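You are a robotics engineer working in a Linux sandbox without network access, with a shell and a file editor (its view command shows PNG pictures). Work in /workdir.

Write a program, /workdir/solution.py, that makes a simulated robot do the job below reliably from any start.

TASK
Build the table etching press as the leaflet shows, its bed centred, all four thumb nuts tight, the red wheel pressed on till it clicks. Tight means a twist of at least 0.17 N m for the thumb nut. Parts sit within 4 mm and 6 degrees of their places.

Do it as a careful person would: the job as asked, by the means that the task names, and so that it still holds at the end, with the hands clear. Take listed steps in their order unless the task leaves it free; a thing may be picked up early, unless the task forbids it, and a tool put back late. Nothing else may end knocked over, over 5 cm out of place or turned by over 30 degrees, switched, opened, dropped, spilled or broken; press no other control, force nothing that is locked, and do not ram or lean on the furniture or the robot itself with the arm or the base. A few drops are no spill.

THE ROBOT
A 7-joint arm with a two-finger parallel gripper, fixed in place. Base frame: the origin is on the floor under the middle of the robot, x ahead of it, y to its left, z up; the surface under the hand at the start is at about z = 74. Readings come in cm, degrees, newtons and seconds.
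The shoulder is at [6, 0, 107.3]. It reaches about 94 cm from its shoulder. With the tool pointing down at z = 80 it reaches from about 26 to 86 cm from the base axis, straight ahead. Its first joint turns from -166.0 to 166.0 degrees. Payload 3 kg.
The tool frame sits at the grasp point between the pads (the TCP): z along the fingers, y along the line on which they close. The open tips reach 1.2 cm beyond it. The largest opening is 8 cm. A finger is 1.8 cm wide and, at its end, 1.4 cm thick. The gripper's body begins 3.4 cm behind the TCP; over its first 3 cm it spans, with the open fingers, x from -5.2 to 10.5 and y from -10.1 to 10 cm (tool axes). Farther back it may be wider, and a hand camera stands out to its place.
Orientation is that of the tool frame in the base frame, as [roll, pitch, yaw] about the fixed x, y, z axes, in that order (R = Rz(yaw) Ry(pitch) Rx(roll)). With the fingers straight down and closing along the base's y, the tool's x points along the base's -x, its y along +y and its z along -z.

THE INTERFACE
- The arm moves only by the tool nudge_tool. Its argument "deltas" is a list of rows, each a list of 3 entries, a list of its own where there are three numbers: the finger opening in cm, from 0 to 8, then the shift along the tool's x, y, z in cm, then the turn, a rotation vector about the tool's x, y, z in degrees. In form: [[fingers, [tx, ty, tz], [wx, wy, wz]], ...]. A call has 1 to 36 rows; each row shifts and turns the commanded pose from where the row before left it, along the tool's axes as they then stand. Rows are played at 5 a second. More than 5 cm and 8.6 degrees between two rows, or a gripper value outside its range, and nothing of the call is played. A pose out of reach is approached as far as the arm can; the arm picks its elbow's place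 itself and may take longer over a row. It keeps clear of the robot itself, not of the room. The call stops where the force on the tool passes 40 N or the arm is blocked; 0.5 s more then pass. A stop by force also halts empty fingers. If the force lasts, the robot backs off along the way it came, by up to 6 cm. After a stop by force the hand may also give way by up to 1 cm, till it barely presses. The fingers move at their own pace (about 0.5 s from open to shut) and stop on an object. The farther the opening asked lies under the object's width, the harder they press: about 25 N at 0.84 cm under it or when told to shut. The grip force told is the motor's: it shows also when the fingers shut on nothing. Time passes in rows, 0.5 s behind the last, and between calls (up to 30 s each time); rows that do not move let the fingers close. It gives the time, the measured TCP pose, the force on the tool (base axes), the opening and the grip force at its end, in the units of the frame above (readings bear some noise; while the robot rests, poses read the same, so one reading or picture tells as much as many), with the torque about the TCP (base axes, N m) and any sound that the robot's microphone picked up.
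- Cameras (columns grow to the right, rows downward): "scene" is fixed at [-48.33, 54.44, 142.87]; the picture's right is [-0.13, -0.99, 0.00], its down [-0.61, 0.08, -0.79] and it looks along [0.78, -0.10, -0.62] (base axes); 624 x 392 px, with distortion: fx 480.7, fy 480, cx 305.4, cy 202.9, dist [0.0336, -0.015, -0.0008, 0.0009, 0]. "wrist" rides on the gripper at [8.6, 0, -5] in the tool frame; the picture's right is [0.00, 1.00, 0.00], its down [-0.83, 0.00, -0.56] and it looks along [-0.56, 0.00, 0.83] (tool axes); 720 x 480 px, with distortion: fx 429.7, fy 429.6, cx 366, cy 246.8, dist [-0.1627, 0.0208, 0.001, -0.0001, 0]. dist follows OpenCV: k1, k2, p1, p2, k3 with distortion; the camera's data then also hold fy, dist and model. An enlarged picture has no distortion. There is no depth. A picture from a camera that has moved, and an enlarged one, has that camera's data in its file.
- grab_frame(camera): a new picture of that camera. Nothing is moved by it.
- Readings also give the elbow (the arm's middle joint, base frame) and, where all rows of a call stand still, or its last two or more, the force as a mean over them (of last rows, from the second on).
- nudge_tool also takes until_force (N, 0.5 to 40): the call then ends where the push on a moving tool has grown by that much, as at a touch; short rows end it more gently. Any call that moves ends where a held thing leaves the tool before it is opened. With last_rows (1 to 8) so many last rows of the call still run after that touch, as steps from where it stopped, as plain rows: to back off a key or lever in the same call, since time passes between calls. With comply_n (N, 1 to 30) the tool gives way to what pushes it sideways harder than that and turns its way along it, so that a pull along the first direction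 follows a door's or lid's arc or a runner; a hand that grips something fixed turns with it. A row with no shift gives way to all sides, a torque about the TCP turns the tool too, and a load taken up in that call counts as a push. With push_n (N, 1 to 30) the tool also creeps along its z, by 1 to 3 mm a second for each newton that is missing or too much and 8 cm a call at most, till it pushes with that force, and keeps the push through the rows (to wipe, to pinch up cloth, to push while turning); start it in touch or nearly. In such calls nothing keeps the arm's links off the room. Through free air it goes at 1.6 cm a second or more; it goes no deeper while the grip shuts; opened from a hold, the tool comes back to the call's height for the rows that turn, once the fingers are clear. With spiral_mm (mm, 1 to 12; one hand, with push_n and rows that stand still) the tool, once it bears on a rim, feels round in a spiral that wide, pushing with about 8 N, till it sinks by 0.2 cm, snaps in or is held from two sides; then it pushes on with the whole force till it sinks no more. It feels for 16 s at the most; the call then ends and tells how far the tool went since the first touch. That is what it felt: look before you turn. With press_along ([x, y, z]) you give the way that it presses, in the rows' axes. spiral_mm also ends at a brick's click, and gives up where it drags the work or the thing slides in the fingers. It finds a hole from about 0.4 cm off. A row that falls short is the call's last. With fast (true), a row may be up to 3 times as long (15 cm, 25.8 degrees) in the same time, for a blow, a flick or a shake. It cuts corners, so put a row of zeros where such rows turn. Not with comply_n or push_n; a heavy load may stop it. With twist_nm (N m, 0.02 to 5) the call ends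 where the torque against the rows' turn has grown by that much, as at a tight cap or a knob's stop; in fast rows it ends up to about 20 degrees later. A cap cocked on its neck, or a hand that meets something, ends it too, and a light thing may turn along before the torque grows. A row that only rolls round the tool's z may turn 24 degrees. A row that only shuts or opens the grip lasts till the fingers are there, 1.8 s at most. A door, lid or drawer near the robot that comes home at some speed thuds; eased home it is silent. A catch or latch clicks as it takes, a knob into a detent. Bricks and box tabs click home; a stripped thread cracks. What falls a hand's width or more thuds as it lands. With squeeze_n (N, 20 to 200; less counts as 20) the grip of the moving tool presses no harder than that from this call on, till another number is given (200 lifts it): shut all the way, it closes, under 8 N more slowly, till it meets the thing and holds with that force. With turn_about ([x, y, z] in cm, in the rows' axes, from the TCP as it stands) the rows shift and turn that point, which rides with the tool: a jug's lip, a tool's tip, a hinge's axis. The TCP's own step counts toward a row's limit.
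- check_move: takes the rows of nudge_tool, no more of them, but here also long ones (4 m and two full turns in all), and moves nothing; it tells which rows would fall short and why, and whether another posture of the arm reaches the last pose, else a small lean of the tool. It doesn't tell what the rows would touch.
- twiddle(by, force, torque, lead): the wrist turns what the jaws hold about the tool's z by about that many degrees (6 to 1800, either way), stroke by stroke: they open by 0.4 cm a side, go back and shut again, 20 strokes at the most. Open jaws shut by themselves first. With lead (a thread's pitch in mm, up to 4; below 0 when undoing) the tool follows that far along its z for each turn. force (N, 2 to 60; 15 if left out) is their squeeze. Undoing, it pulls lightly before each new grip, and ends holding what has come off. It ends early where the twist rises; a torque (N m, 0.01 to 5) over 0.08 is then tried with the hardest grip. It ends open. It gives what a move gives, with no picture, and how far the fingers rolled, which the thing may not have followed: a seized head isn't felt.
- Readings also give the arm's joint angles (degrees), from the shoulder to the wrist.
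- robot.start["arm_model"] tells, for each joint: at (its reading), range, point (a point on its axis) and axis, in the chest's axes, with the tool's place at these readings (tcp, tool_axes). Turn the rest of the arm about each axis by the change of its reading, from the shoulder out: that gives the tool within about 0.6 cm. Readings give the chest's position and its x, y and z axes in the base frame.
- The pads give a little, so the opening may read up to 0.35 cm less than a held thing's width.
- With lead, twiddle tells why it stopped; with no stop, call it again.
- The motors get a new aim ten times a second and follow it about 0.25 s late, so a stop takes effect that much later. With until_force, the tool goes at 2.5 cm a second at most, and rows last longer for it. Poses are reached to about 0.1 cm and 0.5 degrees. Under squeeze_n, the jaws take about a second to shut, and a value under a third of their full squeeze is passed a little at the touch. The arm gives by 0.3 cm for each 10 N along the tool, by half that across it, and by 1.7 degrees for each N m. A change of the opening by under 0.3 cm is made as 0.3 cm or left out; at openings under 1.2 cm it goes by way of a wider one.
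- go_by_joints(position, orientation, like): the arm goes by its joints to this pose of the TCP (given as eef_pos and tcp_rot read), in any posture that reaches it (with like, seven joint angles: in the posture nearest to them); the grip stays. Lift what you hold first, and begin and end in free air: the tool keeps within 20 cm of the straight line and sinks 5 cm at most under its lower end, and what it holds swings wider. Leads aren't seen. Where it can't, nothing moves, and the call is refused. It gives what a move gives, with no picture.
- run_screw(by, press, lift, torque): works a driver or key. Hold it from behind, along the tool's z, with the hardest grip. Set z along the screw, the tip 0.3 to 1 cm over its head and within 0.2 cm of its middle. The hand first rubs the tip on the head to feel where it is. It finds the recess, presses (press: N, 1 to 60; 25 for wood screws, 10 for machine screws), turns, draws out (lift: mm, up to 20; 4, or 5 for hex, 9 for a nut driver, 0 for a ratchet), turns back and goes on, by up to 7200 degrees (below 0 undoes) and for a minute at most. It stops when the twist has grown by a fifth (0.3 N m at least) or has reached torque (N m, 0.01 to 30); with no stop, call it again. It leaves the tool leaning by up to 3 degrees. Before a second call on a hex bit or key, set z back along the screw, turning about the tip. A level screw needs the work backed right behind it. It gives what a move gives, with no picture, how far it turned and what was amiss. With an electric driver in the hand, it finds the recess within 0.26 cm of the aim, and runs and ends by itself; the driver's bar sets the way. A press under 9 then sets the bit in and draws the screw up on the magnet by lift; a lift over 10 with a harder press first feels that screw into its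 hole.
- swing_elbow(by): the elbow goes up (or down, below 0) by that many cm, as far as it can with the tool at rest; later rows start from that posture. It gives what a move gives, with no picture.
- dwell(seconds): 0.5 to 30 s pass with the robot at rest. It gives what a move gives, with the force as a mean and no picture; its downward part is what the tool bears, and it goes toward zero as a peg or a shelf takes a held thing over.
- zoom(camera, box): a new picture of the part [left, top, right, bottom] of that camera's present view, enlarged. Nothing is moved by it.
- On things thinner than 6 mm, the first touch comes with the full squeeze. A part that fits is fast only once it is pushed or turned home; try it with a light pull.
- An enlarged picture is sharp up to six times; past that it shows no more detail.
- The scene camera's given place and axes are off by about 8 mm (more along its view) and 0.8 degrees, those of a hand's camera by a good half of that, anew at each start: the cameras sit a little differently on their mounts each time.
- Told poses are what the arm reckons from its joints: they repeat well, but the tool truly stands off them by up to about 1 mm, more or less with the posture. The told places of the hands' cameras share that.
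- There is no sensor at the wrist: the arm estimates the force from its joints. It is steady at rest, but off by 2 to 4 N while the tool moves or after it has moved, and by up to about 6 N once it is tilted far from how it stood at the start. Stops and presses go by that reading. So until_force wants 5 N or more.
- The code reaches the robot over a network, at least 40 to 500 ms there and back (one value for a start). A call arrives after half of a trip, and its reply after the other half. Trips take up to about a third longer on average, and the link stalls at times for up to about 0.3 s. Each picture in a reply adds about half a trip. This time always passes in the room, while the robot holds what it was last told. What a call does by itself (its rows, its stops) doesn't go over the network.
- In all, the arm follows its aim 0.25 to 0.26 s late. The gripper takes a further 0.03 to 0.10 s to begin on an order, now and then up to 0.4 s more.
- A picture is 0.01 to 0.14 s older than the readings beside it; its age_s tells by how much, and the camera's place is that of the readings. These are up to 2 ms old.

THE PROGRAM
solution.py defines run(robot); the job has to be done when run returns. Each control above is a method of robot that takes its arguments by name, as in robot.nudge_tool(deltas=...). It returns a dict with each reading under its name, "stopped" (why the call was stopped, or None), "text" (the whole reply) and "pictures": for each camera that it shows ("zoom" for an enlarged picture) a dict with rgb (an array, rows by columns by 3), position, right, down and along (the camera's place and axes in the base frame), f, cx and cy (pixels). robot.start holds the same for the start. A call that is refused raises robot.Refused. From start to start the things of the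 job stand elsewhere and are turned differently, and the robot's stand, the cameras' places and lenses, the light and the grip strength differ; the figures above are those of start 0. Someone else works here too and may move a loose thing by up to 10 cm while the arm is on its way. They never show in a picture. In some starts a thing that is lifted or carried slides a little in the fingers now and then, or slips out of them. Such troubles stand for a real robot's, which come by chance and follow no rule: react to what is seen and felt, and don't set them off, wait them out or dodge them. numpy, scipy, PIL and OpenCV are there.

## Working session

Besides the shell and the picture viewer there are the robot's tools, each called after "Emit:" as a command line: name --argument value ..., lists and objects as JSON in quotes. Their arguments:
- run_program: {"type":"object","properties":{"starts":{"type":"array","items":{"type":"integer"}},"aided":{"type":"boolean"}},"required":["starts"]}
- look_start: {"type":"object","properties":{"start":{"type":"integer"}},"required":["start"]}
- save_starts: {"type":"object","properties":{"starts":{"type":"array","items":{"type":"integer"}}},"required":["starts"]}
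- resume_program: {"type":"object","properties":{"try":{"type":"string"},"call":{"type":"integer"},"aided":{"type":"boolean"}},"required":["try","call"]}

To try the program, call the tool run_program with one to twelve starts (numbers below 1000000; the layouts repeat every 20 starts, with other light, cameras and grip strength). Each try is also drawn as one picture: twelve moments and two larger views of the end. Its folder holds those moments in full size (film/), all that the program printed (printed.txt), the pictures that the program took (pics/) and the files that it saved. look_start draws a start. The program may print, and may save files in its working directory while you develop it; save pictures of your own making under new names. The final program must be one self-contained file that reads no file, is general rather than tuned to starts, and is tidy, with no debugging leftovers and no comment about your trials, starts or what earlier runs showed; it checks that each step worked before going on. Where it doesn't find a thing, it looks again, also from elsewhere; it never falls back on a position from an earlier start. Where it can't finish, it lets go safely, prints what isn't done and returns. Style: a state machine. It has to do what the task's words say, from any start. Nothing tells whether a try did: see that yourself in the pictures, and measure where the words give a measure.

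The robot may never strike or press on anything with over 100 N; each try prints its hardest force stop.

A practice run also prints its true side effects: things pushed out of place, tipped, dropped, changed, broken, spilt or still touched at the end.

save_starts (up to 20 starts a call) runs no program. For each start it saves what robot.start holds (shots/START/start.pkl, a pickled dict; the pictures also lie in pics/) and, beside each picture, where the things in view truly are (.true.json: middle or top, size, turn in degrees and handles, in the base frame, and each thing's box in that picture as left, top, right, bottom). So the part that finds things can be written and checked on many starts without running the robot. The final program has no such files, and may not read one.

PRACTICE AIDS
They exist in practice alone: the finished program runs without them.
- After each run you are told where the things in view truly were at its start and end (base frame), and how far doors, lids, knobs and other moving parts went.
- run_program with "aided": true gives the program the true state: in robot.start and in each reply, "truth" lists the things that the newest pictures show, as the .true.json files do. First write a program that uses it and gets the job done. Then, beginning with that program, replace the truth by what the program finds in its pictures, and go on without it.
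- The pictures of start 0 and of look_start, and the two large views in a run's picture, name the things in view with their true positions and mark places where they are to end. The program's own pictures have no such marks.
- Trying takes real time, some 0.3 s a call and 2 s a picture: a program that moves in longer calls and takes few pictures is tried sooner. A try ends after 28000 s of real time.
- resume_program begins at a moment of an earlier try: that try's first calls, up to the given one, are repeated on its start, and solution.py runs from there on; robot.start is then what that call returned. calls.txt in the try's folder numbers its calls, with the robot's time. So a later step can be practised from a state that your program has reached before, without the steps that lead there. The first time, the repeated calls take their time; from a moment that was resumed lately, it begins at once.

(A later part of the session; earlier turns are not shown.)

```bash
cd /workdir; cat src/30_arm* src/40_kinds*
```

```text
# ---------------------------------------------------------------------------
# The robot: its shape, its kinematics and its plain moves
# ---------------------------------------------------------------------------

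FINGERS_DOWN = spin(Y * 180)
CAMERA_SLANT = 34.2
CLEAR_HEIGHT = 13.0
PAD_MIDDLE = 0.3
TOUCH = 14
CAMERA = shift(8.6, 0, -5) @ spin(Y * -CAMERA_SLANT) @ spin(Z * 90)
HAND = Solid([
    np.vstack([box((-1.9, 1.9), (-10.1, 10.1), (-3.5,)), box((-2.9, 2.9), (-10.4, 10.4), (-11,))]),
    box((-5.2, -2.4), (-2, 2), (-9.1, -4.8)),
    apply(CAMERA, box((-2.1, 2.1), (-1.3, 1.3), (-2.7, 0))),
    np.vstack([box((2.4,), (-0.8, 0.8), (-9.3, -8)), box((8.3,), (-0.8, 0.8), (-7.2, -5.9))]),
    lathe([(7.5, -11), (7.5, -15), (5.5, -20)], 8)], 0.6)
FINGER = Solid([
    np.vstack([box((-0.9, 0.9), (0, 1.45), (-0.6, 1.0)), box((-0.7, 0.7), (0, 1.45), (1.2,))]),
    np.vstack([box((-0.9, 0.9), (0.8, 1.6), (-0.6,)), box((-1.1, 1.1), (1.7, 2.65), (-2.3,))]),
    box((-1.1, 1.1), (1.2, 2.65), (-3.6, -2.3))], 0.2)
PAD_SIDE = Solid([box((0.87, 0.88), (-0.47, 0.47), (-0.55, 0.96))], 0.04)


def hand_bodies(tool, opening):
    """The hand's body and its two fingers as (solid, pose) pairs."""
    aside = shift(0, opening / 2, 0)
    return [(HAND, tool), (FINGER, tool @ aside), (FINGER, tool @ spin(Z * 180) @ aside)]


def pad_marks(view, tool, opening):
    """The pads' dark sides, which face the camera, as (view, solid, pose)."""
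    view.screens = []
    return [(view, PAD_SIDE, tool @ shift(0, side * (opening / 2 + 0.465), 0)) for side in (-1, 1)]


def too_close(first, second, margin):
    """Whether two (solid, pose) pairs come within a margin of each other."""
    if np.linalg.norm(first[1][:3, 3] - second[1][:3, 3]) > first[0].radius + second[0].radius + margin:
        return False
    for (solid, T), (other, other_T) in ((first, second), (second, first)):
        points = apply(inverse(T) @ other_T, other.skin)
        near = ((points > solid.corners.min(0) - margin) & (points < solid.corners.max(0) + margin)).all(axis=1)
        if near.any() and solid.distance(points[near]).min() < margin:
            return True
    return False


class Kinematics:
    def __init__(self, start, origin):
        model = start["arm_model"]
        chest = inverse(origin) @ pose(start["chest position"], np.array(start["chest axes"]).T)
        self.ahead = bearing_of(chest[:3, 0])
        self.zero, self.limits = np.array(model["at"]), np.array(model["range"])
        self.points, self.axes = apply(chest, model["point"]), unit(model["axis"]) @ chest[:3, :3].T
        self.tool = chest @ pose(model["tcp"], Rotation.from_matrix(np.array(model["tool_axes"]).T).as_matrix())

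    def forward(self, joints):
        """The tool's pose, and each joint's axis and place."""
        turns = Rotation.from_rotvec(self.axes * (joints - self.zero)[:, None], degrees=True).as_matrix()
        R, t, axes, points = np.eye(3), np.zeros(3), [], []
        for turn, axis, point in zip(turns, self.axes, self.points):
            axes.append(R @ axis)
            points.append(R @ point + t)
            t, R = t + R @ (point - turn @ point), R @ turn
        return pose(t, R) @ self.tool, np.array(axes), np.array(points)

    def follow(self, target, joints, margin=3):
        """Joint angles for a pose, near the given ones and with the same third joint, or None."""
        last = np.inf
        for round_ in range(40):
            tool, axes, points = self.forward(joints)
            error = np.r_[(target - tool)[:3, 3] / 30, np.radians(rotvec_of(target @ inverse(tool)))]
            size = np.linalg.norm(error)
            if size < 2e-3:
                return joints
            if round_ > 8 and size > 0.97 * last:
                break
            J = np.vstack([np.cross(axes, tool[:3, 3] - points).T / 30, axes.T]) * (1, 1, 0, 1, 1, 1, 1)
            step = np.degrees(J.T @ np.linalg.solve(J @ J.T + 1e-3 * np.eye(6), error))
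            low = np.maximum(self.limits[:, 0] + margin, (-360, -360, -360, 30 + margin, -360, -360, -360))
            joints = np.clip(joints + step * min(1, 35 / np.abs(step).max()), low, self.limits[:, 1] - margin)
            last = size
        return None

    def solve(self, target, margin=5):
        """Joint angles for a pose with the elbow up, or None."""
        wrist = apply(target, -21 * Z) - self.points[0]
        if np.linalg.norm(wrist) > 81:
            return None
        heading = bearing_of(wrist)
        middle = self.limits[6].mean()
        roll = (heading - bearing_of(target[:3, 1]) + 90 - middle + 180) % 360 + middle - 180
        waist = (heading - self.ahead + 180) % 360 - 180
        for swivel in (0, 35, -35, 65, -65):
            joints = self.follow(target, np.array([waist - swivel / 2, 20, swivel, 100, 0, 60, roll]), margin)
            if joints is not None:
                return joints
        return None


class Trouble(Exception):
    """A step did not go as planned."""


class Arm:
    """The robot's controls, with all poses in the axes of `origin`."""

    def __init__(self, robot):
        self.robot = robot
        self.reply = robot.start
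        self.asked_opening = min(robot.start["opening"], 8.0)
        self.mount_error = np.eye(4)
        self.adrift = False             # the commanded pose is known only roughly, as after a stop
        self.heard = ""                 # the latest sound
        self.load = np.zeros((0, 3))    # corners of what the fingers hold, in the tool's axes
        self.lens = View(robot.start["pictures"]["wrist"])
        self.origin = self.aim = np.eye(4)
        self.move_origin(np.eye(4))

    def move_origin(self, origin):
        self.origin = self.origin @ origin
        self.aim = inverse(origin) @ self.aim
        self.kinematics = Kinematics(self.robot.start, self.origin)
        self.read(self.reply)

    def read(self, reply):
        """Take in a reply; gives why its call was stopped, or None."""
        self.reply = reply
        turn = Rotation.from_euler("xyz", reply["tcp_rot"], degrees=True).as_matrix()
        self.pose = inverse(self.origin) @ pose(reply["eef_pos"], turn)
        self.joints = np.array(reply["joint angles"], float)
        self.force = np.array(reply["ft_force"], float) @ self.origin[:3, :3]
        self.twist = np.array(reply["ft_torque"], float) @ turn[:, 2]
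        self.opening = reply["opening"]
        self.heard = ([self.heard] + re.findall(r"heard: (.*)", reply["text"]))[-1]
        distance, angle = gap(self.aim, self.pose)
        if reply["stopped"] or distance > 0.4 or angle > 1.5:
            self.aim, self.adrift = self.pose, True
        return reply["stopped"]

    def rows_to(self, target, step):
        distance, angle = gap(self.aim, target)
        count = int(max(distance / step, angle / min(8.3, 4 * step))) + 1
        path = [blend(self.aim, target, k / count) for k in range(count + 1)]
        self.aim = target
        changes = [inverse(a) @ b for a, b in zip(path, path[1:])]
        return [[self.asked_opening, c[:3, 3].tolist(), rotvec_of(c).tolist()] for c in changes]

    def still_rows(self, count):
        return [[self.asked_opening, [0, 0, 0], [0, 0, 0]]] * count

    def play(self, rows, **options):
        for first in range(0, len(rows), 36):
            reply = self.robot.nudge_tool(deltas=rows[first:first + 36], **options)
            if reply["stopped"]:
                break
        return self.read(reply)

    def move(self, target, step=3.0, **options):
        start, way = self.aim, (target - self.aim)[:3, 3]
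        stopped = self.play(self.rows_to(target, step), **options)
        if stopped and "row's line" in stopped:
            self.aim = blend(start, target, (self.pose - start)[:3, 3] @ way / (way @ way))
        return stopped

    def move_freely(self, target, step=3.0):
        if self.move(target, step):
            raise Trouble(f"a move was stopped: {self.reply['stopped']}")

    def feel_along(self, targets):
        """Go slowly through poses, as far as a firm touch."""
        for target in targets:
            if self.move(target, 0.3, until_force=TOUCH):
                break

    def roll_rows(self, angle, step=23.9):
        count = int(abs(angle) / step) + 1
        self.aim = self.aim @ spin(Z * angle)
        return [[self.asked_opening, [0, 0, 0], [0, 0, angle / count]]] * count

    def set_fingers(self, opening):
        self.asked_opening = float(np.clip(opening, 0, 8))
        self.play(self.still_rows(3))

    def raised(self, tool):
        """The pose above `tool` at which the hand and its load clear the press."""
        points = np.vstack([apply(T, solid.corners) for solid, T in hand_bodies(np.eye(4), 8)] + [self.load])
        return pose(Z * max(0, CLEAR_HEIGHT - apply(tool, points)[:, 2].min())) @ tool

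    def travel(self, target):
        """Go up, across by the joints, and down again."""
        if np.less(gap(self.aim, target), (3, 20)).all() and not self.adrift:
            return self.move_freely(target, 1.5)
        start, end = self.raised(self.aim), self.raised(target)
        if gap(start, self.aim)[0] > 0.3:
            self.move_freely(start)
        joints = self.kinematics.solve(end)
        if joints is None:
            raise Trouble("a pose is out of reach")
        self.cross_to(end, joints)
        if gap(self.aim, target)[0] > 0.05:
            self.move_freely(target)

    def cross_to(self, end, joints, splits=4):
        """Go by the joints above the press, halving legs that are long or that the arm refuses."""
        if not splits or (gap(self.pose, end)[0] < 28 and np.abs(joints - self.joints)[:6].max() < 50):
            told = self.origin @ end
            angles = Rotation.from_matrix(told[:3, :3]).as_euler("xyz", degrees=True)
            try:
                reply = self.robot.go_by_joints(
                    position=told[:3, 3].tolist(), orientation=angles.tolist(), like=joints.tolist())
            except self.robot.Refused:
                if not splits:
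                    raise
            else:
                self.aim, self.adrift = end, False
                if self.read(reply):
                    raise Trouble(f"a move was stopped: {reply['stopped']}")
                return
        halfway = (self.joints + joints) / 2
        middle = pose((self.pose + end)[:3, 3] / 2, self.kinematics.forward(halfway)[0][:3, :3])
        self.cross_to(self.raised(middle), halfway, splits - 1)
        self.cross_to(end, joints, splits - 1)

    def picture(self, points=None):
        """A wrist picture without distortion, enlarged round the given points if there are any."""
        self.lens.told = self.pose @ CAMERA
        self.lens.correct(self.mount_error)
        size = self.lens.size
        pixels = np.array([(0, 0), size]) if points is None else self.lens.project(points)
        half = size / 2 * np.clip((np.ptp(pixels, axis=0) / size).max(), 1 / 5, 1)
        middle = np.clip((pixels.min(0) + pixels.max(0)) / 2, half, size - half)
        corners = np.round(np.r_[middle - half, middle + half]).astype(int).tolist()
        view = View(self.robot.zoom(camera="wrist", box=corners)["pictures"]["zoom"])
        view.told, view.screens = self.lens.told, hand_bodies(self.pose, self.opening)[1:]
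        view.correct(self.mount_error)
        return view


# ---------------------------------------------------------------------------
# The kinds of parts: how each may lie, how it is gripped and where it goes
# ---------------------------------------------------------------------------

@dataclass(eq=False)
class Grip:
    tool: np.ndarray
    width: float
    cost: float


def grips(closing, width, pads, leans, cost=0.0, back=0.0):
    """Grips that close along a part's x or y, with the pads' middle at each of `pads`, less `back`
    along the fingers. The hand comes from above, leaning about the closing line by each of `leans`."""
    upright = pose(rotation=np.array([np.cross(closing, -Z), closing, -Z]).T)
    return [Grip(pose(pad) @ spin(closing * lean) @ upright @ spin(Z * flip) @ pose(-(PAD_MIDDLE + back) * Z),
                 width, cost)
            for pad in pads for lean in leans for flip in (0, 180)]


def bearing_grips(height):
    return (grips(X, 2.06, [(0, 1.3, height)], ALL_ROUND)
            + grips(X, 2.06, [(0, 1.3, 0), (0, 1.3, -height)], ALL_ROUND, cost=0.6)
            + grips(Y, 3.38, [(0.7, 0, 0)], ALL_ROUND, cost=1.0))


def turns_about(axis, count):
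    return [spin(axis * 360 * k / count) for k in range(count)]


@dataclass(eq=False)
class Kind:
    name: str
    solid: Solid
    colour: Callable
    seats: list          # where the parts of this kind end up
    ups: list            # (direction that may point up as it lies, range of yaws that differ)
    symmetries: list
    grips: list
    slide: float = 0.3   # how far it may slide home by itself where the hand cannot follow
    proud: float = 0.0   # how far from its seat it stops till it is screwed or pressed home
    play: tuple = (0.33, 0.3, 0.25)
    topples: float = 24  # the tilt from which it no longer falls back on to its base
    way_in: tuple = ()   # offsets from the seat to pass through
    round: bool = False  # turned about its x
    sideways: bool = False

    @property
    def small(self):
        return self.solid.radius < 3.5

    @property
    def entry(self):
        """The way out of its seat."""
        return X if self.sideways else Z

    @property
    def hover(self):
        """How far from its seat it is clear of the press."""
        return 11.5 - (self.seats[0] + self.solid.corners.min(axis=0)) @ self.entry

    def rests(self):
        """For each way in which it may lie, the turns in which it may then be found."""
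        return [[spin(Z * yaw) @ swing(up, Z) for yaw in range(0, span, 15 if self.small else 4)]
                for up, span in self.ups]

    def settled(self, T):
        """The same pose; for a round part, the one with its z as far up as may be."""
        up = T[2, :3]
        return T @ spin(X * -np.degrees(np.arctan2(up[1], up[2]))) if self.round else T

    def nearest(self, T, other):
        """Of the poses that look the same as T, the one nearest to another."""
        alike = [T @ symmetry for symmetry in self.symmetries]
        if self.round:
            alike = [pose(S[:3, 3], (swing(other[:3, 0], S[:3, 0]) @ other)[:3, :3]) for S in alike]
        return min(alike, key=lambda S: gap(S, other)[1])

    def tilt(self, T, up):
        """By how much a pose differs from lying with a given direction up."""
        if self.round:
            return abs(angle_between(T[2, :3], X) - angle_between(up, X))
        return min(angle_between(T[2, :3], symmetry[:3, :3] @ up) for symmetry in self.symmetries)

    def angle(self, T, other):
        """By how much two poses differ in what matters of their turn."""
        return angle_between(T[:3, 2], other[:3, 2]) if self.solid is NUT else gap(self.nearest(T, other), other)[1]


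ALIKE, SURE = 0.35, 0.55
ALL_ROUND = range(0, 360, 10)
BEARING_UPS = [(Z, 180), (-Z, 180), (X, 360), (Y, 360)]
BRONZE_BEARINGS = Kind("bronze bearing", BRONZE, brassy, [(x, 0, 2.8) for x in SIDES], BEARING_UPS,
                       turns_about(Z, 2), bearing_grips(0.6), slide=4.6)
ROLLS = [spin(X * angle) for angle in (0, 8, -8, 13, -13)]
ONE_END_FIRST = tuple(shift(x, 0, z) @ spin(Y * -tilt) for x, z, tilt in (
    (0, 4, 0), (0.1, 2.8, 6), (0.1, 1.65, 6), (-0.12, 1.6, 6), (-0.12, 1.1, 0), (0, 0.7, 0)))
DARK_ROLLER = Kind("dark roller", DRIVE_ROLLER, white, [(0, 0, 3.3)], [(Z, 360)], ROLLS,
                   grips(Y, 3.0, [(x, 0, 0) for x in (-1.3, 1.3)], (0, -10, 10, -25, 25)),
                   way_in=ONE_END_FIRST, round=True)
PRESS_BED = Kind("bed", BED, brown, [(0, 0, 6.1)], [(Z, 180)], turns_about(Z, 2),
                 grips(Y, 1.2, [(0, -9.4, 0.6)], (0,)), play=(0.4, 0.2, 0.25))
BRIGHT_ROLLER = Kind("bright roller", TOP_ROLLER, white, [(0, 0, 7.1)], [(Z, 180)],
                     [turn @ roll for turn in turns_about(Z, 2) for roll in ROLLS],
                     grips(Y, 3.0, [(0, 0, 0)], (0, -10, 10, -25, 25)), play=(0.13, 0.35, 0.25), round=True)
NYLON_BEARINGS = Kind("nylon bearing", NYLON, white, [(x, 0, 7.6) for x in SIDES], BEARING_UPS,
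                      turns_about(Z, 2), bearing_grips(0.95), slide=1.4)
YOKES = Kind("yoke", YOKE, dark, [(x, 0, 9.4) for x in SIDES], [(Z, 180)],
             turns_about(Z, 2) + [spin(X * 180), spin(Y * 180)],
             grips(X, 1.8, [(0, 0, 0.68)], (0, -10, 10, -20, 20)) + grips(X, 1.8, [(0, 2.4, 0.68)], (0, -20), cost=1))
THUMB_NUTS = Kind("thumb nut", NUT, gleaming, [(x, y, 10.5) for x, y in STUDS], [(Z, 30), (-Z, 30), (X, 360)],
                  turns_about(Z, 12), grips(X, 2.415, [(0, 0, 0.25)], range(0, 181, 10), back=0.35)
                  + grips(X, 2.415, [(0, 0, 0.1)], range(115, 166, 10), cost=0.5, back=0.7), proud=0.7)
RED_WHEEL = Kind("wheel", WHEEL, red, [(9.85, 0, 3.3)], [(Z, 360), (X, 1), (-X, 1)], turns_about(X, 12),
                 grips(Y, 5.38, [(0.48, 0, 0)], range(-90, 91, 10))
                 + grips(Y, 5.38, [(-0.2, 0, 0)], (-62, -65, -42, -45), cost=0.5),
                 proud=0.7, topples=7, round=True, sideways=True)
KINDS = [BRONZE_BEARINGS, DARK_ROLLER, PRESS_BED, BRIGHT_ROLLER, NYLON_BEARINGS, YOKES, THUMB_NUTS, RED_WHEEL]


@dataclass(eq=False)
class Part:
    kind: Kind
    pose: np.ndarray
    views: list
    seat: tuple = None       # where it has been fitted
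    set_downs: int = 0

    @property
    def body(self):
        return self.kind.solid, self.pose

    @property
    def place(self):
        return self.pose[:3, 3]


def colour_fits(view, kind, T):
    """Whether the part is as brassy in the picture as its kind; a nut may also glare white."""
    points = apply(T, 0.8 * kind.solid.skin)
    x, y = np.round(view.project(points[view.shows(points)])).astype(int).T
    if kind is THUMB_NUTS or not len(x):
        return True
    colours = view.rgb[None, y, x]
    r, _, b = channels(colours)
    brassiness = brassy(colours).mean() * (np.mean(r / b) > 1.35)
    return brassiness > 0.12 if kind is BRONZE_BEARINGS else brassiness < 0.3


def identify(views, kind, place, known=()):
    """The pose of a part near a place that best explains the views, or None if the last one lacks it."""
    solid, guesses, groups = kind.solid, list(known), kind.rests()
    if kind.small:
        groups += [[spin(22 * axis) @ turn for turn in group for axis in lathe([(1, 0)], 6)] for group in groups]
    for group in groups:
        found = search(views[-1], solid, kind.colour, group, place, 1.6, 0.1 if kind.small else 0.15)
        guesses += [fit_pose(views[-1:], solid, T, narrowing(0.25, 0.06, 6))[0] for _, T in found[:3]]
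    fits = [fit_pose(views, solid, T, narrowing(0.25, 0.05, 7))[0] for T in guesses]
    best = kind.settled(max(fits, key=lambda T: evidence(views, solid, T)))
    return best if likeness(views[-1], solid, best) > ALIKE and colour_fits(views[-1], kind, best) else None
```

```bash
cd /workdir; cat src/50_bench* src/60_plans*
```

```text
# ---------------------------------------------------------------------------
# What lies where on the bench, and looking for it
# ---------------------------------------------------------------------------

def trespass(tool):
    """How far the hand reaches towards the leaflet behind the board or the cloths beside it."""
    x, y, z = apply(tool, HAND.corners).T
    shirt = np.minimum.reduce([x - 38, y - 3, 4.5 - z])
    rag = np.minimum.reduce([-x - 35 - z / 2, y - 3 - z / 2, 10 - z])
    return max((y - 13.7 - 0.58 * z).max(), shirt.max(), rag.max(), 0)


def viewpoint(point, distance, bearing, slant):
    """The tool's pose from which the camera looks at a point along a bearing, so far off straight down."""
    camera_at_point = pose(point) @ spin(Z * bearing) @ spin(Y * (CAMERA_SLANT - slant)) @ FINGERS_DOWN
    return camera_at_point @ pose(-apply(CAMERA, Z * distance))


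def around(points, margin):
    return (np.reshape(points, (-1, 1, 3)) + margin * np.vstack([np.eye(3), -np.eye(3)])).reshape(-1, 3)


def clearance(points, bodies):
    return np.min([solid.distance(apply(inverse(T), points)) for solid, T in bodies], axis=0)


class Bench:
    def __init__(self, arm):
        self.arm = arm
        self.frame = np.eye(4)
        self.parts = []
        self.dismissed = []  # (kind, place) where a close look showed no such part

    def bodies(self, but=None):
        return [(BENCH, np.eye(4)), (BOARD, self.frame), (CHOCKS, self.frame)] + self.things(but)

    def things(self, but=None):
        return [(FRAME, self.frame)] + [part.body for part in self.parts if part is not but]

    def blocks(self, bodies, margin, but=None):
        return any(too_close(body, other, margin) for other in self.bodies(but) for body in bodies)

    def missing(self, kind):
        return len(kind.seats) - sum(part.kind is kind for part in self.parts)

    def picture_of(self, part, margin=1.5):
        view = self.arm.picture(around(apply(part.pose, part.kind.solid.corners), margin))
        view.screens += self.screens_near(part)
        return view

    def screens_near(self, part):
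        return [(solid, T) for solid, T in self.things(part)
                if gap(T, part.pose)[0] < 1.5 * solid.radius + part.kind.solid.radius + 2]

    def hidden_share(self, part, tool):
        """How much of a part other things hide from the camera, with the tool at a pose."""
        points, eye = part.kind.solid.points, (tool @ CAMERA)[:3, 3]
        points = apply(part.pose, points[::len(points) // 40])
        hidden = np.zeros(len(points), bool)
        for screen, T in self.screens_near(part):
            hidden |= screen.hides(apply(inverse(T), points), apply(inverse(T), eye))
        return hidden.mean()

    def track_frame(self):
        """Measure the frame anew in a wide picture, since its board can slide on the bench."""
        view = self.arm.picture()
        view.screens += [part.body for part in self.parts]
        last = pose(-self.frame[2, 3] * Z) @ self.frame
        if len(view.edges_of(FRAME, last)[0]) < 120:
            return

        def fitted(guess, spread):
            return fit_pose([view], FRAME, guess, narrowing(spread), ((spread, spread, 0.02), (0.001, 0.001, 1)))

        found, score = fitted(last, 0.2)
        if score < 0.48:
            turns = [spin(Z * yaw) @ last for yaw in range(-30, 31, 3)]
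            guesses = [pose(step) @ last for step in box((-1, 0, 1), (-1, 0, 1), (0,))]
            guesses.append(search(view, FRAME, green, turns, last[:3, 3], 12, 0.3)[0][1])
            found, score = max((fitted(guess, 0.4) for guess in guesses), key=lambda fit: evidence([view], FRAME, fit[0]))
            if score < 0.53:
                return
        found = pose(found[:3, 3]) @ spin(Z * bearing_of(found[:3, 0]))
        for part in self.parts:
            if part.seat:
                part.pose = found @ inverse(self.frame) @ part.pose
        self.frame = found

    def sight_frame(self):
        self.face(apply(self.frame, (0, 5, 4)), 34, 90, 20)
        self.track_frame()

    def go_to_first(self, tools):
        for tool in tools:
            if (trespass(tool) == 0 and self.arm.kinematics.solve(tool) is not None
                    and not self.blocks(hand_bodies(tool, self.arm.opening), 1.5)):
                return self.arm.travel(tool)
        raise Trouble("no viewpoint is in reach")

    def face(self, point, distance, bearing, slant):
        """Aim the camera at a point, as nearly in the given way as the arm can."""
        changes = sorted(itertools.product((0, 20, -20, 40, -40), (0, 10, -10, 20, 30)), key=np.linalg.norm)
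        self.go_to_first(viewpoint(point, distance, bearing + turn, slant + tilt) for turn, tilt in changes)

    def look_at(self, part, margin=2.5):
        """A picture of a part from where it is least hidden, and from another side than the last one."""
        outward = bearing_of(part.place - self.arm.kinematics.points[0])
        choices = []
        for turn, slant in itertools.product(range(-135, 136, 27), (10, 22, 34, 46)):
            tool = viewpoint(part.place, 21 + 0.7 * part.kind.solid.radius, outward + turn, slant)
            eye = (tool @ CAMERA)[:3, 3]
            apart = min([angle_between(eye - part.place, view.eye - part.place) for view in part.views[-2:]] + [45])
            choices.append((3 * self.hidden_share(part, tool) - apart / 30 + abs(turn) / 200 + abs(slant - 25) / 60, tool))
        self.go_to_first(tool for _, tool in sorted(choices, key=lambda choice: choice[0]))
        return self.picture_of(part, margin)

    def confirm(self, part):
        """Take a close look at a supposed part, and a second one if in doubt; gives whether it is there."""
        part.views = []
        for _ in range(2):
            part.views.append(self.look_at(part))
            found = identify(part.views, part.kind, part.place, [part.pose])
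            if found is None:
                return False
            part.pose = found
            if likeness(part.views[-1], part.kind.solid, found) > SURE:
                break
        return likeness(part.views[0], part.kind.solid, part.pose) > ALIKE

    def survey(self, stations, bearing, thorough):
        """Look round each station, along a bearing, for all parts that are missing."""
        tiles = []
        self.arm.set_fingers(8)
        for x, y in stations:
            self.face((x, y, 0), 42, bearing, 10)
            view = self.arm.picture()
            tiles += [(view, np.array([x + dx, y + dy, 1.2])) for dx in (-8, 8) for dy in (-11, 9)]
        for kind in sorted(KINDS, key=lambda kind: -kind.solid.radius):
            if self.missing(kind):
                turns = sum(kind.rests(), [])
                hits = [(score - self.doubt(kind, T[:3, 3]), T, view.eye) for view, middle in tiles
                        for score, T in search(view, kind.solid, kind.colour, turns, middle, 10.5, 0.2, peaks=3)
                        if view.shows(around(T[:3, 3], 1)).all()]
                self.follow_up(kind, sorted(hits, key=lambda hit: -hit[0]), thorough)

    def doubt(self, kind, place):
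        """What speaks against a hit: it lies on the leaflet or off the bench, or was looked at in vain."""
        in_vain = sum(other is kind and np.linalg.norm(place - spot) < 2 for other, spot in self.dismissed)
        return 0.12 * in_vain + (not -25 < place[1] < 16)

    def follow_up(self, kind, hits, thorough):
        """Take a close look at the best hits till all parts of a kind are found."""
        passed, looks = [], len(kind.seats) + 3
        for score, T, eye in hits:
            if score < 0.4 or not looks or not self.missing(kind):
                break
            if any(np.linalg.norm(T[:3, 3] - place) < 2 for place in passed):
                continue
            passed.append(T[:3, 3])
            part = Part(kind, pose(self.in_front(T[:3, 3], eye), T[:3, :3]), [])
            if self.is_known(part) or (part.place[2] > T[2, 3] and not thorough):
                continue
            looks -= 1
            if self.confirm(part) and not self.is_known(part) and self.is_borne(part):
                self.parts.append(part)
            else:
                self.dismissed.append((kind, T[:3, 3]))

    def in_front(self, place, eye):
        """A place, drawn towards the eye till it is in front of the frame and the known parts."""
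        line = place + np.arange(0, 14, 0.25)[:, None] * unit(eye - place)
        inside = np.flatnonzero(clearance(line[:-4], self.things()) < 0)
        return line[inside.max() + 4] if len(inside) else place

    def is_known(self, part):
        beside = [np.linalg.norm((other.place - part.place)[:2]) for other in self.parts if other.kind.small]
        return min(beside, default=9) < 1.5 or clearance([part.place], self.things())[0] < 0.1

    def is_borne(self, part):
        return abs(clearance(apply(part.pose, part.kind.solid.skin), self.bodies()).min()) < 0.7


# ---------------------------------------------------------------------------
# Planning: how to take a part, how to bring it to its seat, and where to put it down
# ---------------------------------------------------------------------------

RUN_UP = 7.0
RELEASE = 0.5
SHOVE = 4.0
TURNS = (0, 30, -30, 60, -60, 90, -90)
LEANING = [pose(2 * Z) @ turn @ spin(Y * 48) @ FINGERS_DOWN for turn in turns_about(Z, 2)]
SPOTS = np.vstack([box(np.arange(-29.3, 30, 2.5), np.arange(-12, 5, 2.5), (0,)),
                   box((-40, -37, 37, 40), range(-15, -2, 3), (-BOARD_THICKNESS,))])


def lean_of(tool):
    return angle_between(tool[:3, 2], -Z)


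def awkwardness(tool):
    roll = abs(90 - angle_between(tool[:3, 1], Z))
    return lean_of(tool) / 40 + roll / 40 + 4 * trespass(tool)


def ways_down(kind, held, width):
    """(cost, tool pose) for standing a held part on a level top at the origin; cheapest the right way up."""
    ways = []
    for pitch in range(-63, 64, 3):
        tool = spin(Y * pitch) @ FINGERS_DOWN @ pose(-held[:3, 3])
        tool = pose(-Z * apply(tool @ held, kind.solid.corners)[:, 2].min()) @ tool
        hand, *fingers = (apply(T, solid.corners)[:, 2].min() for solid, T in hand_bodies(tool, width + RELEASE))
        if hand > 0.4 and min(fingers) > 0.12:
            tilt, wrongness = min((kind.tilt(tool @ held, up), angle_between(up, Z) / 90) for up, _ in kind.ups)
            if tilt < kind.topples:
                ways.append((wrongness + tilt / 40 + abs(pitch) / 200, tool))
    return sorted(ways, key=lambda way: way[0])


@dataclass
class Pick:
    tool: np.ndarray
    width: float
    opening: float
    held: np.ndarray     # the part's pose in the tool's axes
    cost: float
    margin: float = 0.0  # the room that it leaves round the fingers


@dataclass
class Fit:
    seat: np.ndarray     # the seat, with the frame's axes
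    tool: np.ndarray     # the tool's pose with the part in it
    entry: np.ndarray
    short: float         # how far from there the part has to be let go

    def tool_at(self, distance):
        return pose(distance * self.entry) @ self.tool

    def tool_for(self, offset):
        """The tool's pose with the part shifted and turned from its seat."""
        return self.seat @ offset @ inverse(self.seat) @ self.tool


class Planner:
    def __init__(self, bench):
        self.bench = bench
        self.failed = []     # tool poses at which a grip came to nothing

    def reaches(self, *tools):
        return all(self.bench.arm.kinematics.solve(tool) is not None for tool in tools)

    def outward(self, place):
        return unit((place - self.bench.arm.kinematics.points[0]) * (1, 1, 0))

    def fit(self, part, seat, held, width, facing=None):
        """How a part that is held in a given way gets to its seat, the camera's side `facing`; or None."""
        kind, frame = part.kind, self.bench.frame
        entry = frame[:3, :3] @ kind.entry
        if facing is None:
            facing = entry if kind.sideways else -self.outward(frame[:3, 3])
        seated = frame @ pose(seat)
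        plans = [Fit(seated, seated @ symmetry @ inverse(held), entry, 0) for symmetry in kind.symmetries]
        for plan in sorted(plans, key=lambda plan: abs(plan.tool[2, 1]) - plan.tool[:3, 0] @ facing):
            if (angle_between(plan.tool[:3, 2], -entry - Z) > 25 or abs(plan.tool[2, 1]) > 0.3
                    or trespass(plan.tool) > 0.5):
                continue
            for plan.short in np.arange(0, kind.slide + 0.01, 0.15):
                if not self.bench.blocks(hand_bodies(plan.tool_at(plan.short), width + RELEASE), 0.12, part):
                    if self.reaches(plan.tool_at(plan.short), plan.tool_at(kind.hover)):
                        return plan
                    break
        return None

    def picks(self, part):
        """All ways to take a part, not yet checked for room."""
        choices, outward = [], self.outward(part.place)
        for symmetry, grip in itertools.product(part.kind.symmetries, part.kind.grips):
            held = inverse(symmetry @ grip.tool)
            tool = part.pose @ inverse(held)
            closing = tool[:3, 1]
            if tool[2, 2] > -0.45 or tool[2, 0] < -0.6 or abs(closing[2]) > 0.6:
                continue
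            levelled = turned_in_place(tool, swing(closing, closing * (1, 1, 0)))
            slope = gap(tool, levelled)[1]
            for share, lift in itertools.product((0, 0.5, 1) if slope > 5 else (1,), (0, 0.25)):
                eased = pose(lift * Z) @ blend(tool, levelled, share)
                cost = (grip.cost + awkwardness(eased) + share * slope / 12 + 2 * lift + lean_of(inverse(held)) / 40
                        + 0.8 * (part.kind.small and held[0, 3] < -0.5) + 0.3 * eased[:3, 0] @ outward
                        + 2 * (part.kind.sideways and held[0, 0] < 0)
                        + sum(np.less(gap(eased, failed), (1, 15)).all() for failed in self.failed))
                choices += [Pick(eased, grip.width, grip.width + spare, held, cost + extra)
                            for spare, extra in ((1.6, 0), (0.7, 0.5))]
        return choices

    def has_room(self, part, tool, opening, margin=0.13):
        way = [tool @ pose(-back * Z) for back in (0, 1, 2.5, 4.5, RUN_UP)] + [pose(up * Z) @ tool for up in (1.5, 4)]
        for step in way:
            hand, *fingers = hand_bodies(step, opening)
            if self.bench.blocks([hand], margin + 0.2, part) or self.bench.blocks(fingers, margin, part):
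                return False
        return self.reaches(tool, way[4], self.bench.arm.raised(way[4]))

    def pick(self, part, seat):
        """The best way to take a part, so that it can go straight to its seat or be put down better; or None."""
        picks, detours = self.picks(part), {}
        for pick in picks:
            key = pick.held.tobytes()
            if key not in detours:
                direct = seat and self.fit(part, seat, pick.held, pick.width)
                detours[key] = 0 if direct else 3 + 4 * part.set_downs + 10 * min(
                    (cost for cost, _ in ways_down(part.kind, pick.held, pick.width)), default=np.inf)
            pick.cost += detours[key]
        picks.sort(key=lambda pick: pick.cost)
        return self.clearest(part, picks, 0.13) or self.clearest(part, picks, 0)

    def clearest(self, part, picks, margin):
        """The cheapest of the sorted picks for which there is room, counting what hides the part from the camera."""
        best, least = None, np.inf
        for pick in picks:
            if pick.cost >= least:
                break
            hidden = [self.bench.hidden_share(part, pick.tool @ pose(-back * Z)) for back in (0, RUN_UP)]
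            cost = pick.cost + hidden[0] + 3 * hidden[1] ** 2
            if cost < least and self.has_room(part, pick.tool, pick.opening, margin):
                best, least = replace(pick, cost=cost, margin=margin), cost
        return best

    def gets_cramped(self, part):
        """Whether a small loose part will be much harder to take once the bed juts out of the frame."""
        bench = self.bench
        if part.seat or part.set_downs or not part.kind.small or gap(part.pose, bench.frame)[0] > 22:
            return False
        now = self.pick(part, None)
        bench.parts.append(Part(PRESS_BED, bench.frame @ pose(PRESS_BED.seats[0]), []))
        later = self.pick(part, None)
        bench.parts.pop()
        return bool(now) and (later is None or later.cost > now.cost + 3)

    def resting(self, part, held, width):
        """The tool's pose for putting a held part down at a free spot nearby, or None."""
        solid, raised = part.kind.solid, SPOTS + 0.5 * Z
        obstacles = self.bench.bodies(part)[2:]
        crowding = (np.maximum(solid.radius + 2.5 - clearance(raised, obstacles), 0)
                    + 0.3 * np.maximum(11 - clearance(raised, [(FRAME, self.bench.frame)]), 0))
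        spots = SPOTS[np.argsort(crowding + np.linalg.norm(SPOTS - part.place, axis=1) / 25)[:40]]
        fallback = None
        for (_, way), spot, turn in itertools.product(ways_down(part.kind, held, width)[:3], spots, TURNS):
            stand = pose(spot) @ spin(Z * (bearing_of(self.outward(spot)) + turn))
            tool = stand @ way
            if (not trespass(tool) and not any(too_close((solid, tool @ held), other, 0.4) for other in obstacles)
                    and self.has_room(part, tool, width + RELEASE)):
                ready = part.kind.tilt(tool @ held, Z) < 45 and not part.kind.sideways
                if ready or all(not trespass(stand @ T) and self.has_room(part, stand @ T, width) for T in LEANING):
                    return tool
                fallback = tool if fallback is None else fallback
        return fallback

    def shove(self, part):
        """Where the shut fingers begin and end to push a hemmed-in part into the open, or None."""
        bench, solid = self.bench, part.kind.solid
        corners = apply(part.pose, solid.corners) - part.place
        ways = [way for way in lathe([(1, 0)], 16) if abs((part.place + SHOVE * way)[1] + 6) < 14]
        ways.sort(key=lambda way: -clearance(part.place + corners + SHOVE * way, bench.bodies(part)[2:]).mean())
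        for way in ways:
            steps = [pose(far * way + 0.3 * Z) for far in np.arange(1, SHOVE + 1)]
            if bench.blocks([(solid, step @ part.pose) for step in steps], 0, part):
                continue
            for lift, turn in itertools.product((0.3, 1.1), turns_about(Z, 12)):
                tool = turn @ FINGERS_DOWN
                reach = (apply(tool, box((-0.9, 0.9), (-1.5, 1.5), (0,))) @ way).max() + 0.4
                tool[:3, 3] = part.place + way * ((corners @ way).min() - reach) + Z * (corners[:, 2].min() + 1.2 + lift)
                if (lift < np.ptp(corners[:, 2]) - 0.3 and not trespass(tool) and self.has_room(None, tool, 0)
                        and not any(bench.blocks(hand_bodies(step @ tool, 0), 0.35, part) for step in steps)):
                    return tool, pose(SHOVE * way) @ tool
        return None

    def is_free(self, part, held, width, start, end):
        """Whether the hand can take its part the short, straight way from one pose to another."""
        if not np.less(gap(start, end), (20, 50)).all():
            return False
        joints = self.bench.arm.joints
        for share in np.linspace(0, 1, 20):
            tool = blend(start, end, share)
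            joints = self.bench.arm.kinematics.follow(tool, joints, margin=8)
            bodies = hand_bodies(tool, width) + [(part.kind.solid, tool @ held)]
            if joints is None or self.bench.blocks(bodies, 0.6, part):
                return False
        return True

    def push(self, part, distance):
        """The tool's pose with the shut fingers on top of a part, and how far of a distance they can go down."""
        top = part.place * (1, 1, 0) + Z * (apply(part.pose, part.kind.solid.corners)[:, 2].max() + 1.2)
        best = None, 0
        for turn in turns_about(Z, 4):
            tool = pose(top, (turn @ self.bench.frame @ FINGERS_DOWN)[:3, :3])
            for depth in np.arange(0, distance + 0.5, 0.2) if self.reaches(tool) else ():
                if self.bench.blocks(hand_bodies(pose(-depth * Z) @ tool, 0), 0.1, part):
                    break
                best = max(best, (tool, depth), key=lambda way: way[1])
        return best
```

```bash
cd /workdir; cat dev/hook.py dev/e2.py dev/flow.sh dev/nuts.sh dev/build.sh dev/show.py; ls runs/020_start53 | head -20; head -c 1500 runs/020_start53/log.txt
```

```text
# --- dev only: logging, overlays, state snapshots
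import pickle as _pk, time as _tm, os as _os, traceback as _tb, copy as _cp
np.set_printoptions(precision=2,suppress=True,linewidth=170)
_N=dict(calls=0,pic=0,t0=_tm.time()); import weakref as _wr, resource as _rs; _META=_wr.WeakSet()
class _Proxy:
    def __init__(s,r): s._r=r; s.start=r.start; s.Refused=r.Refused
    def __getattr__(s,n):
        if n.startswith('__'): raise AttributeError(n)
        f=getattr(s._r,n)
        def g(**k):
            _N['calls']+=1
            r=f(**k)
            if 'time_s' in r: _N['t']=r['time_s']
            snd=[l for l in r.get('text','').split('\n') if 'sound' in l.lower() or 'heard' in l.lower()]
            if r.get('stopped') or snd: print('   [call %d %s] stop: %s %s'%(_N['calls'],n,str(r.get('stopped'))[:90],snd or ''))
            return r
        return g
_pic=Arm.picture
def _picture(s,points=None):
    v=_pic(s,points); _N['pic']+=1; v.n=_N['pic']; v.tool=s.pose; v.opening=s.opening; v.E=s.mount_error; v.state=_N.get('state'); v.call=_N['calls']; v.drawn=[]
    _META.add(v); _LIVE.add(id(v)); _vsave(v); return v
_LIVE=set()
def _vsave(v):
    if id(v) in _LIVE:
        _os.makedirs('views',exist_ok=True); _pk.dump(_flat(v,{}),open('views/%03d.pkl'%v.n,'wb'))
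def _vdel(v):
    if _LIVE: _vsave(v); _LIVE.discard(id(v))
View.__del__=_vdel
Arm.picture=_picture
def _vstate(v):
    d=dict(v.__dict__); d.pop('tone'); rgb=d.pop('rgb')
    if 'jpg' not in d: d['jpg']=v.jpg=cv2.imencode('.jpg',rgb,[cv2.IMWRITE_JPEG_QUALITY,97,cv2.IMWRITE_JPEG_SAMPLING_FACTOR,cv2.IMWRITE_JPEG_SAMPLING_FACTOR_444])[1]
    return d
def _vmake(d):
    v=View.__new__(View); v.__dict__.update(d); v.rgb=cv2.imdecode(d['jpg'],1); v.tone=np.log(cv2.GaussianBlur(v.rgb.astype(np.float32),(0,0),0.8)+40); return v
_G={k:v for k,v in list(globals().items()) if isinstance(v,(Solid,Kind))}; _GI={id(v):k for k,v in _G.items()}
def _flat(o,memo):
    if id(o) in _GI: return ('@g',_GI[id(o)])
    if isinstance(o,View): return ('@v',_flat(_vstate(o),memo))
    if isinstance(o,(Part,Pick,Fit)): return ('@o',type(o).__name__,id(o),_flat(o.__dict__,memo))
    if isinstance(o,dict): return ('@d',type(o),[(_flat(k,memo),_flat(v,memo)) for k,v in o.items()])
    if type(o) in (list,tuple): return type(o)(_flat(x,memo) for x in o)
    return o
def _unflat(o,memo):
    if type(o) is tuple and o and isinstance(o[0],str):
        if o[0]=='@g': return _G[o[1]]
        if o[0]=='@v': return _vmake(_unflat(o[1],memo))
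        if o[0]=='@d': return o[1]({_unflat(k,memo):_unflat(v,memo) for k,v in o[2]})
        if o[0]=='@o':
            if o[2] not in memo:
                c=globals()[o[1]]; x=memo[o[2]]=c.__new__(c); x.__dict__.update(_unflat(o[3],memo))
            return memo[o[2]]
    if type(o) in (list,tuple): return type(o)(_unflat(x,memo) for x in o)
    return o
def _pp(T): return '%s r%s'%(T[:3,3].round(2),rotvec_of(T).round(1))
def _wrap(name):
    f=getattr(Job,name)
    def g(s,*a,**k):
        _N['state']=name; _N['n']=_N.get('n',0)+1
        if _N['n']>_LIMIT: raise SystemExit('dev: too many states')
        print('== %s call %d pic %d t=%.0f real=%.0f %s'%(name,_N['calls'],_N['pic'],_N.get('t',0),_tm.time()-_N['t0'],(s.part.kind.name+' '+str(s.part.place)+' tilt %.0f'%angle_between(s.part.pose[:3,2],Z)) if s.part and name!='choose' else ''))
        if name in('choose','carry','survey','tighten','press_wheel','locate','check','set_down'):
            st={k:v for k,v in s.__dict__.items() if k not in('robot','arm','bench','planner','find_press')}
            ar={k:v for k,v in s.arm.__dict__.items() if k not in('robot','kinematics','reply')}
            start={k:v for k,v in s.robot.start.items() if k!='pictures'}
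            _pk.dump(_flat((name,st,ar,(s.bench.parts,s.bench.frame),start,_N['pic']),{}),open('state_%04d.pkl'%_N['calls'],'wb'))
        return f(s,*a,**k)
    g.__name__=name; setattr(Job,name,g)
_LIMIT=220
for _n in ('find_press','survey','choose','clear_way','locate','approach','grip','carry','insert','release','check','set_down','tighten','try_nut','press_home','press_wheel','inspect','finish','recover','give_up'):
    if hasattr(Job,_n): _wrap(_n)
_fit=fit_pose
def fit_pose(views,solid,T,*a,**k):
    r=_fit(views,solid,T,*a,**k)
    if solid is FRAME and _N.get('sc')==(0,0): _N['sc']=(len(views[0].edges_of(solid,r[0])[0]),r[1])
    for v in views:
        if hasattr(v,'drawn'): v.drawn=[d for d in v.drawn if d[0] is not solid]+[(solid,r[0])]
    return r
_id=identify
def identify(views,kind,place,*a,**k):
    T=_id(views,kind,place,*a,**k); v=views[-1]
    if T is None: print('   identify pic',v.n,kind.name,np.array(place),'NONE %.2f'%_N.get('like',0))
    else:
        for w in views: w.drawn=[(kind.solid,T)]
        print('   identify pic',v.n,kind.name,T[:3,3],'tilt %.0f'%angle_between(T[:3,2],Z),np.array([likeness(w,kind.solid,T) for w in views]))
    return T
_lk=likeness
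def likeness(v,solid,T):
    _N['like']=r=_lk(v,solid,T); v.drawn=[d for d in getattr(v,'drawn',[]) if d[0] is not solid]+[(solid,T)]; return r
def _log(name):
    f=getattr(Job,name)
    def g(s,*a,**k):
        p=s.part; P=p.pose; H=s.held; r=f(s,*a,**k)
        if name=='measure_held' and s.held is not None: print('   held pic',_N['pic'],'like %.2f'%_N.get('like',0),'at',s.held[:3,3],'moved',(s.held-H)[:3,3],rotvec_of(s.held@inverse(H)).round(1),'open %.2f'%s.arm.opening,'grip',s.arm.reply['grip_force'])
        else: print('  ',name,'pic',_N['pic'],r,'like %.2f'%_N.get('like',0),(p.pose-P)[:3,3],rotvec_of(p.pose@inverse(P)).round(1))
        return r
    setattr(Job,name,g)
_pp_=Planner.pick
def _pick(s,part,seat):
    t=_tm.process_time(); p=_pp_(s,part,seat)
    if p: print('   pick cost %.1f lean %.0f tresp %.1f margin %.2f width %.1f cpu %.1f'%(p.cost,lean_of(p.tool),trespass(p.tool),p.margin,p.width,_tm.process_time()-t))
    return p
Planner.pick=_pick
_log('follow');_log('measure_held')
_tf=Bench.track_frame
def _track(s):
    _N['sc']=(0,0); _tf(s); print('   frame pic',_N['pic'],s.frame[:3,3],'%.2f'%bearing_of(s.frame[:3,0]),'n %d score %.2f'%_N['sc'])
Bench.track_frame=_track
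_mv=Arm.move
def _move(s,T,*a,**k):
    r=_mv(s,T,*a,**k)
    if _N.get('state') in('insert','press_wheel','press_home'): print('   move err',(s.pose-T)[:3,3],'F',s.force.round(1))
    return r
_pl=Arm.play
def _play(s,rows,**k):
    r=_pl(s,rows,**k)
    if 'twist_nm' in k or (_N.get('state')=='try_nut' and len(rows)==2): print(' %.0f:%.2f/%.2f'%(sum(x[2][2] for x in rows),s.twist,s.opening),end='')
    return r
Arm.play=_play
Arm.move=_move
_ih=Job.is_home
def _is_home(s,T,*a,**k):
    r=_ih(s,T,*a,**k)
    if _N.get('state')=='insert': print('   home?',r,s.off_seat(T)[0],'%.1f'%s.off_seat(T)[1],'short %.2f'%a[0])
    if _N.get('state')=='check' and 'most_angle' in k: print('   check',r,s.off_seat(T)[0],'%.1f'%s.off_seat(T)[1],'like %.2f'%_N.get('like',0))
    return r
Job.is_home=_is_home
_run=run
_RESUME=_CALL=None; _DEFAULTS=dict(lost_at=None,strokes=0,way_clear=False)
def run(robot):
    robot=_Proxy(robot)
    if _RESUME:
        name,st,ar,parts,start,_N['pic']=_unflat(_pk.load(open(_RESUME,'rb')),{}); now=robot.start; robot.start=start; _N['calls']=_CALL or int(_RESUME[-8:-4])
        def init(s,robot):
            s.robot=robot; s.arm=Arm.__new__(Arm); s.arm.__dict__.update({**dict(heard='',adrift=False,load=np.zeros((0,3))),**ar}); s.arm.robot=robot; s.arm.reply=now if 'eef_pos' in now else robot._r.dwell(seconds=0.5); s.arm.move_origin(np.eye(4))
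            s.bench=Bench(s.arm); s.bench.parts,s.bench.frame=parts if type(parts) is tuple else (parts,np.eye(4)); s.planner=Planner(s.bench); s.__dict__.update({**_DEFAULTS,**st}); s.find_press=getattr(s,name)
        Job.__init__=init
    import io,contextlib
    log=open('log.txt','w',buffering=1)
    with contextlib.redirect_stdout(log):
        try: _run(robot)
        except BaseException: print('Setback: CRASH',_tb.format_exc()[-700:].replace('\n','|'))
    log.close()
    print(''.join([l[:750] for l in open('log.txt') if l.startswith(('Setback','The ','Not '))][-12:]),end='')
    print('END calls',_N['calls'],'pics',_N['pic'],'t',_N.get('t'),'real %.0f cpu %.0f MB %d'%(_tm.time()-_N['t0'],_tm.process_time(),_rs.getrusage(0).ru_maxrss/1024))
    for v in list(_META): _vsave(v)
    _LIVE.clear()
_LIMIT=400
_br=Job.bring
def _bring(s,tool):
    rng=_N.setdefault('rng',np.random.default_rng(int(abs(s.arm.origin[:3,3].sum())*1000)))
    if not getattr(s.part,'rolled',0):
        s.part.rolled=1
        if rng.random()<.3:
            s.arm.move(blend(s.arm.aim,s.arm.raised(s.arm.aim),rng.uniform(.4,1))); s.arm.set_fingers(s.arm.opening+.9); s.arm.set_fingers(0)
            raise Trouble('DEV DROP '+s.part.kind.name)
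    return _br(s,tool)
Job.bring=_bring
#!/bin/bash
# flow.sh RUNPREFIX : compact state flow
for r in /workdir/runs/$1*; do echo -n "$(basename $r): "; grep -o "== [a-z_]* call\|^Setback\|^The .*not where" $r/log.txt | sed 's/== //; s/ call//; s/The .*/LOST/' | tr '\n' ' ' | sed 's/find_press survey//; s/ choose/|/g; s/approach grip carry insert/A/g; s/A release check/OK/g; s/tighten try_nut/T/g; s/release check/rc/g; s/press_home check/ph/g; s/Setback recover/!/g; s/approach/ap/g; s/carry insert/ci/g'; echo; done
#!/bin/bash
# nuts.sh RUNPREFIX : last readings before each nut's release
for r in /workdir/runs/$1*; do echo -n "$(basename $r): "; grep -o "\( 4:[-0-9./]*\)\{1,3\}== release" $r/log.txt | sed 's/ 4:/ /g; s/== release/ |/' | tr -d '\n'; echo; done
#!/bin/bash
# build.sh [final | RESUME_PKL]
cd /workdir
if [ "$1" = final ]; then cat src/[0-8]*.py > solution.py
else cat src/[0-8]*.py dev/hook.py > solution.py; [ -n "$1" ] && echo "_RESUME='$(realpath $1)'" >> solution.py; fi
python3 -c "exec(open('solution.py').read())" && wc -l solution.py
"show.py 018_start22 cols width picnumbers... -> my/a.jpg (overlays); view(run,n), state(run,call)"
exec(open('/workdir/dev/tools.py').read()); exec(open('/workdir/dev/hook.py').read())
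def view(d,n): return _unflat(pickle.load(open(f'/workdir/runs/{d}/views/{n:03d}.pkl','rb')),{})
def state(d,call):
    name,st,ar,parts,start,_=_unflat(pickle.load(open(f'/workdir/runs/{d}/state_{call:04d}.pkl','rb')),{})
    s=Job.__new__(Job); s.arm=Arm.__new__(Arm); s.arm.__dict__.update(ar); s.arm.kinematics=Kinematics(start,s.arm.origin)
    s.bench=Bench(s.arm); s.bench.parts,s.bench.frame=parts[:2]; s.planner=Planner(s.bench); s.__dict__.update(st); s.name=name; s.start=start; return s
def show(vs,cols=3,w=500): sheet([draw(v,v.drawn) for v in vs],'/workdir/my/a.jpg',cols,w,[f'{v.n} {v.state} c{v.call}' for v in vs])
if sys.argv[0].endswith('show.py'):
    ns=[]
    for a in sys.argv[4:]:
        a=list(map(int,a.split('-'))); ns+=range(a[0],a[-1]+1)
    show([view(sys.argv[1],n) for n in ns],int(sys.argv[2]),int(sys.argv[3]))
calls.txt
film
film.png
log.txt
pics
printed.txt
solution.py
state_0016.pkl
state_0059.pkl
state_0068.pkl
state_0078.pkl
state_0081.pkl
state_0090.pkl
state_0096.pkl
state_0108.pkl
state_0119.pkl
state_0122.pkl
state_0131.pkl
state_0135.pkl
state_0141.pkl
== find_press call 0 pic 0 t=0 real=0 
== survey call 16 pic 7 t=20 real=22 
   identify pic 11 bed [21.16  7.08  1.93] tilt 8 [0.58]
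   identify pic 12 dark roller [-21.54   8.05   1.59] tilt 0 [0.62]
   identify pic 13 bright roller [-21.57   1.57   1.63] tilt 0 [0.61]
   identify pic 14 yoke [-16.62  -4.93   1.18] tilt 1 [0.78]
   identify pic 15 yoke [-26.58  -4.8    0.99] tilt 2 [0.78]
   identify pic 16 wheel [ 11.25 -12.52   2.67] tilt 1 [0.7]
   identify pic 17 nylon bearing [-18.05 -14.41   1.37] tilt 1 [0.72]
   identify pic 18 nylon bearing [ -1.41 -16.74   1.11] tilt 20 [0.86]
   identify pic 19 bronze bearing [-33.95  -3.88  -0.02] tilt 1 [0.74]
   identify pic 20 bronze bearing [-23.06 -11.42   0.85] tilt 0 [0.77]
   identify pic 21 thumb nut [33.95 -4.95 -0.21] tilt 1 [0.87]
   identify pic 22 thumb nut [ 15.54 -15.01   0.76] tilt 1 [0.85]
   identify pic 23 thumb nut [36.19 -9.66 -0.11] tilt 1 [0.88]
   identify pic 24 thumb nut [ 20.83 -15.12   0.76] tilt 1 [0.84]
== choose call 59 pic 24 t=110 real=154 
== approach call 59 pic 24 t=110 real=154 bronze bearing [-23.06 -11.42   0.85] tilt 0
   pick cost -0.2 lean 0 tresp 0.0 margin 0.13 width 2.1 cpu 5.1
   identify pic 25 bronze bearing [-23.01 -11.47   1.06] tilt 0 [0.76 0.82]
   follow pic 25 True like 0.82 [ 0.05 -0.05  0.2 ] [-0.2  0.   0.1]
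== grip call 64 pic 25 t=123 real=169 bronze bearing [-23.01 -11.47   1.06] tilt 0
   follow pic 26 True like 0.80 [ 0.    0.02 -0.06] [-0.  -0.1  0.1]
== carry call 
```

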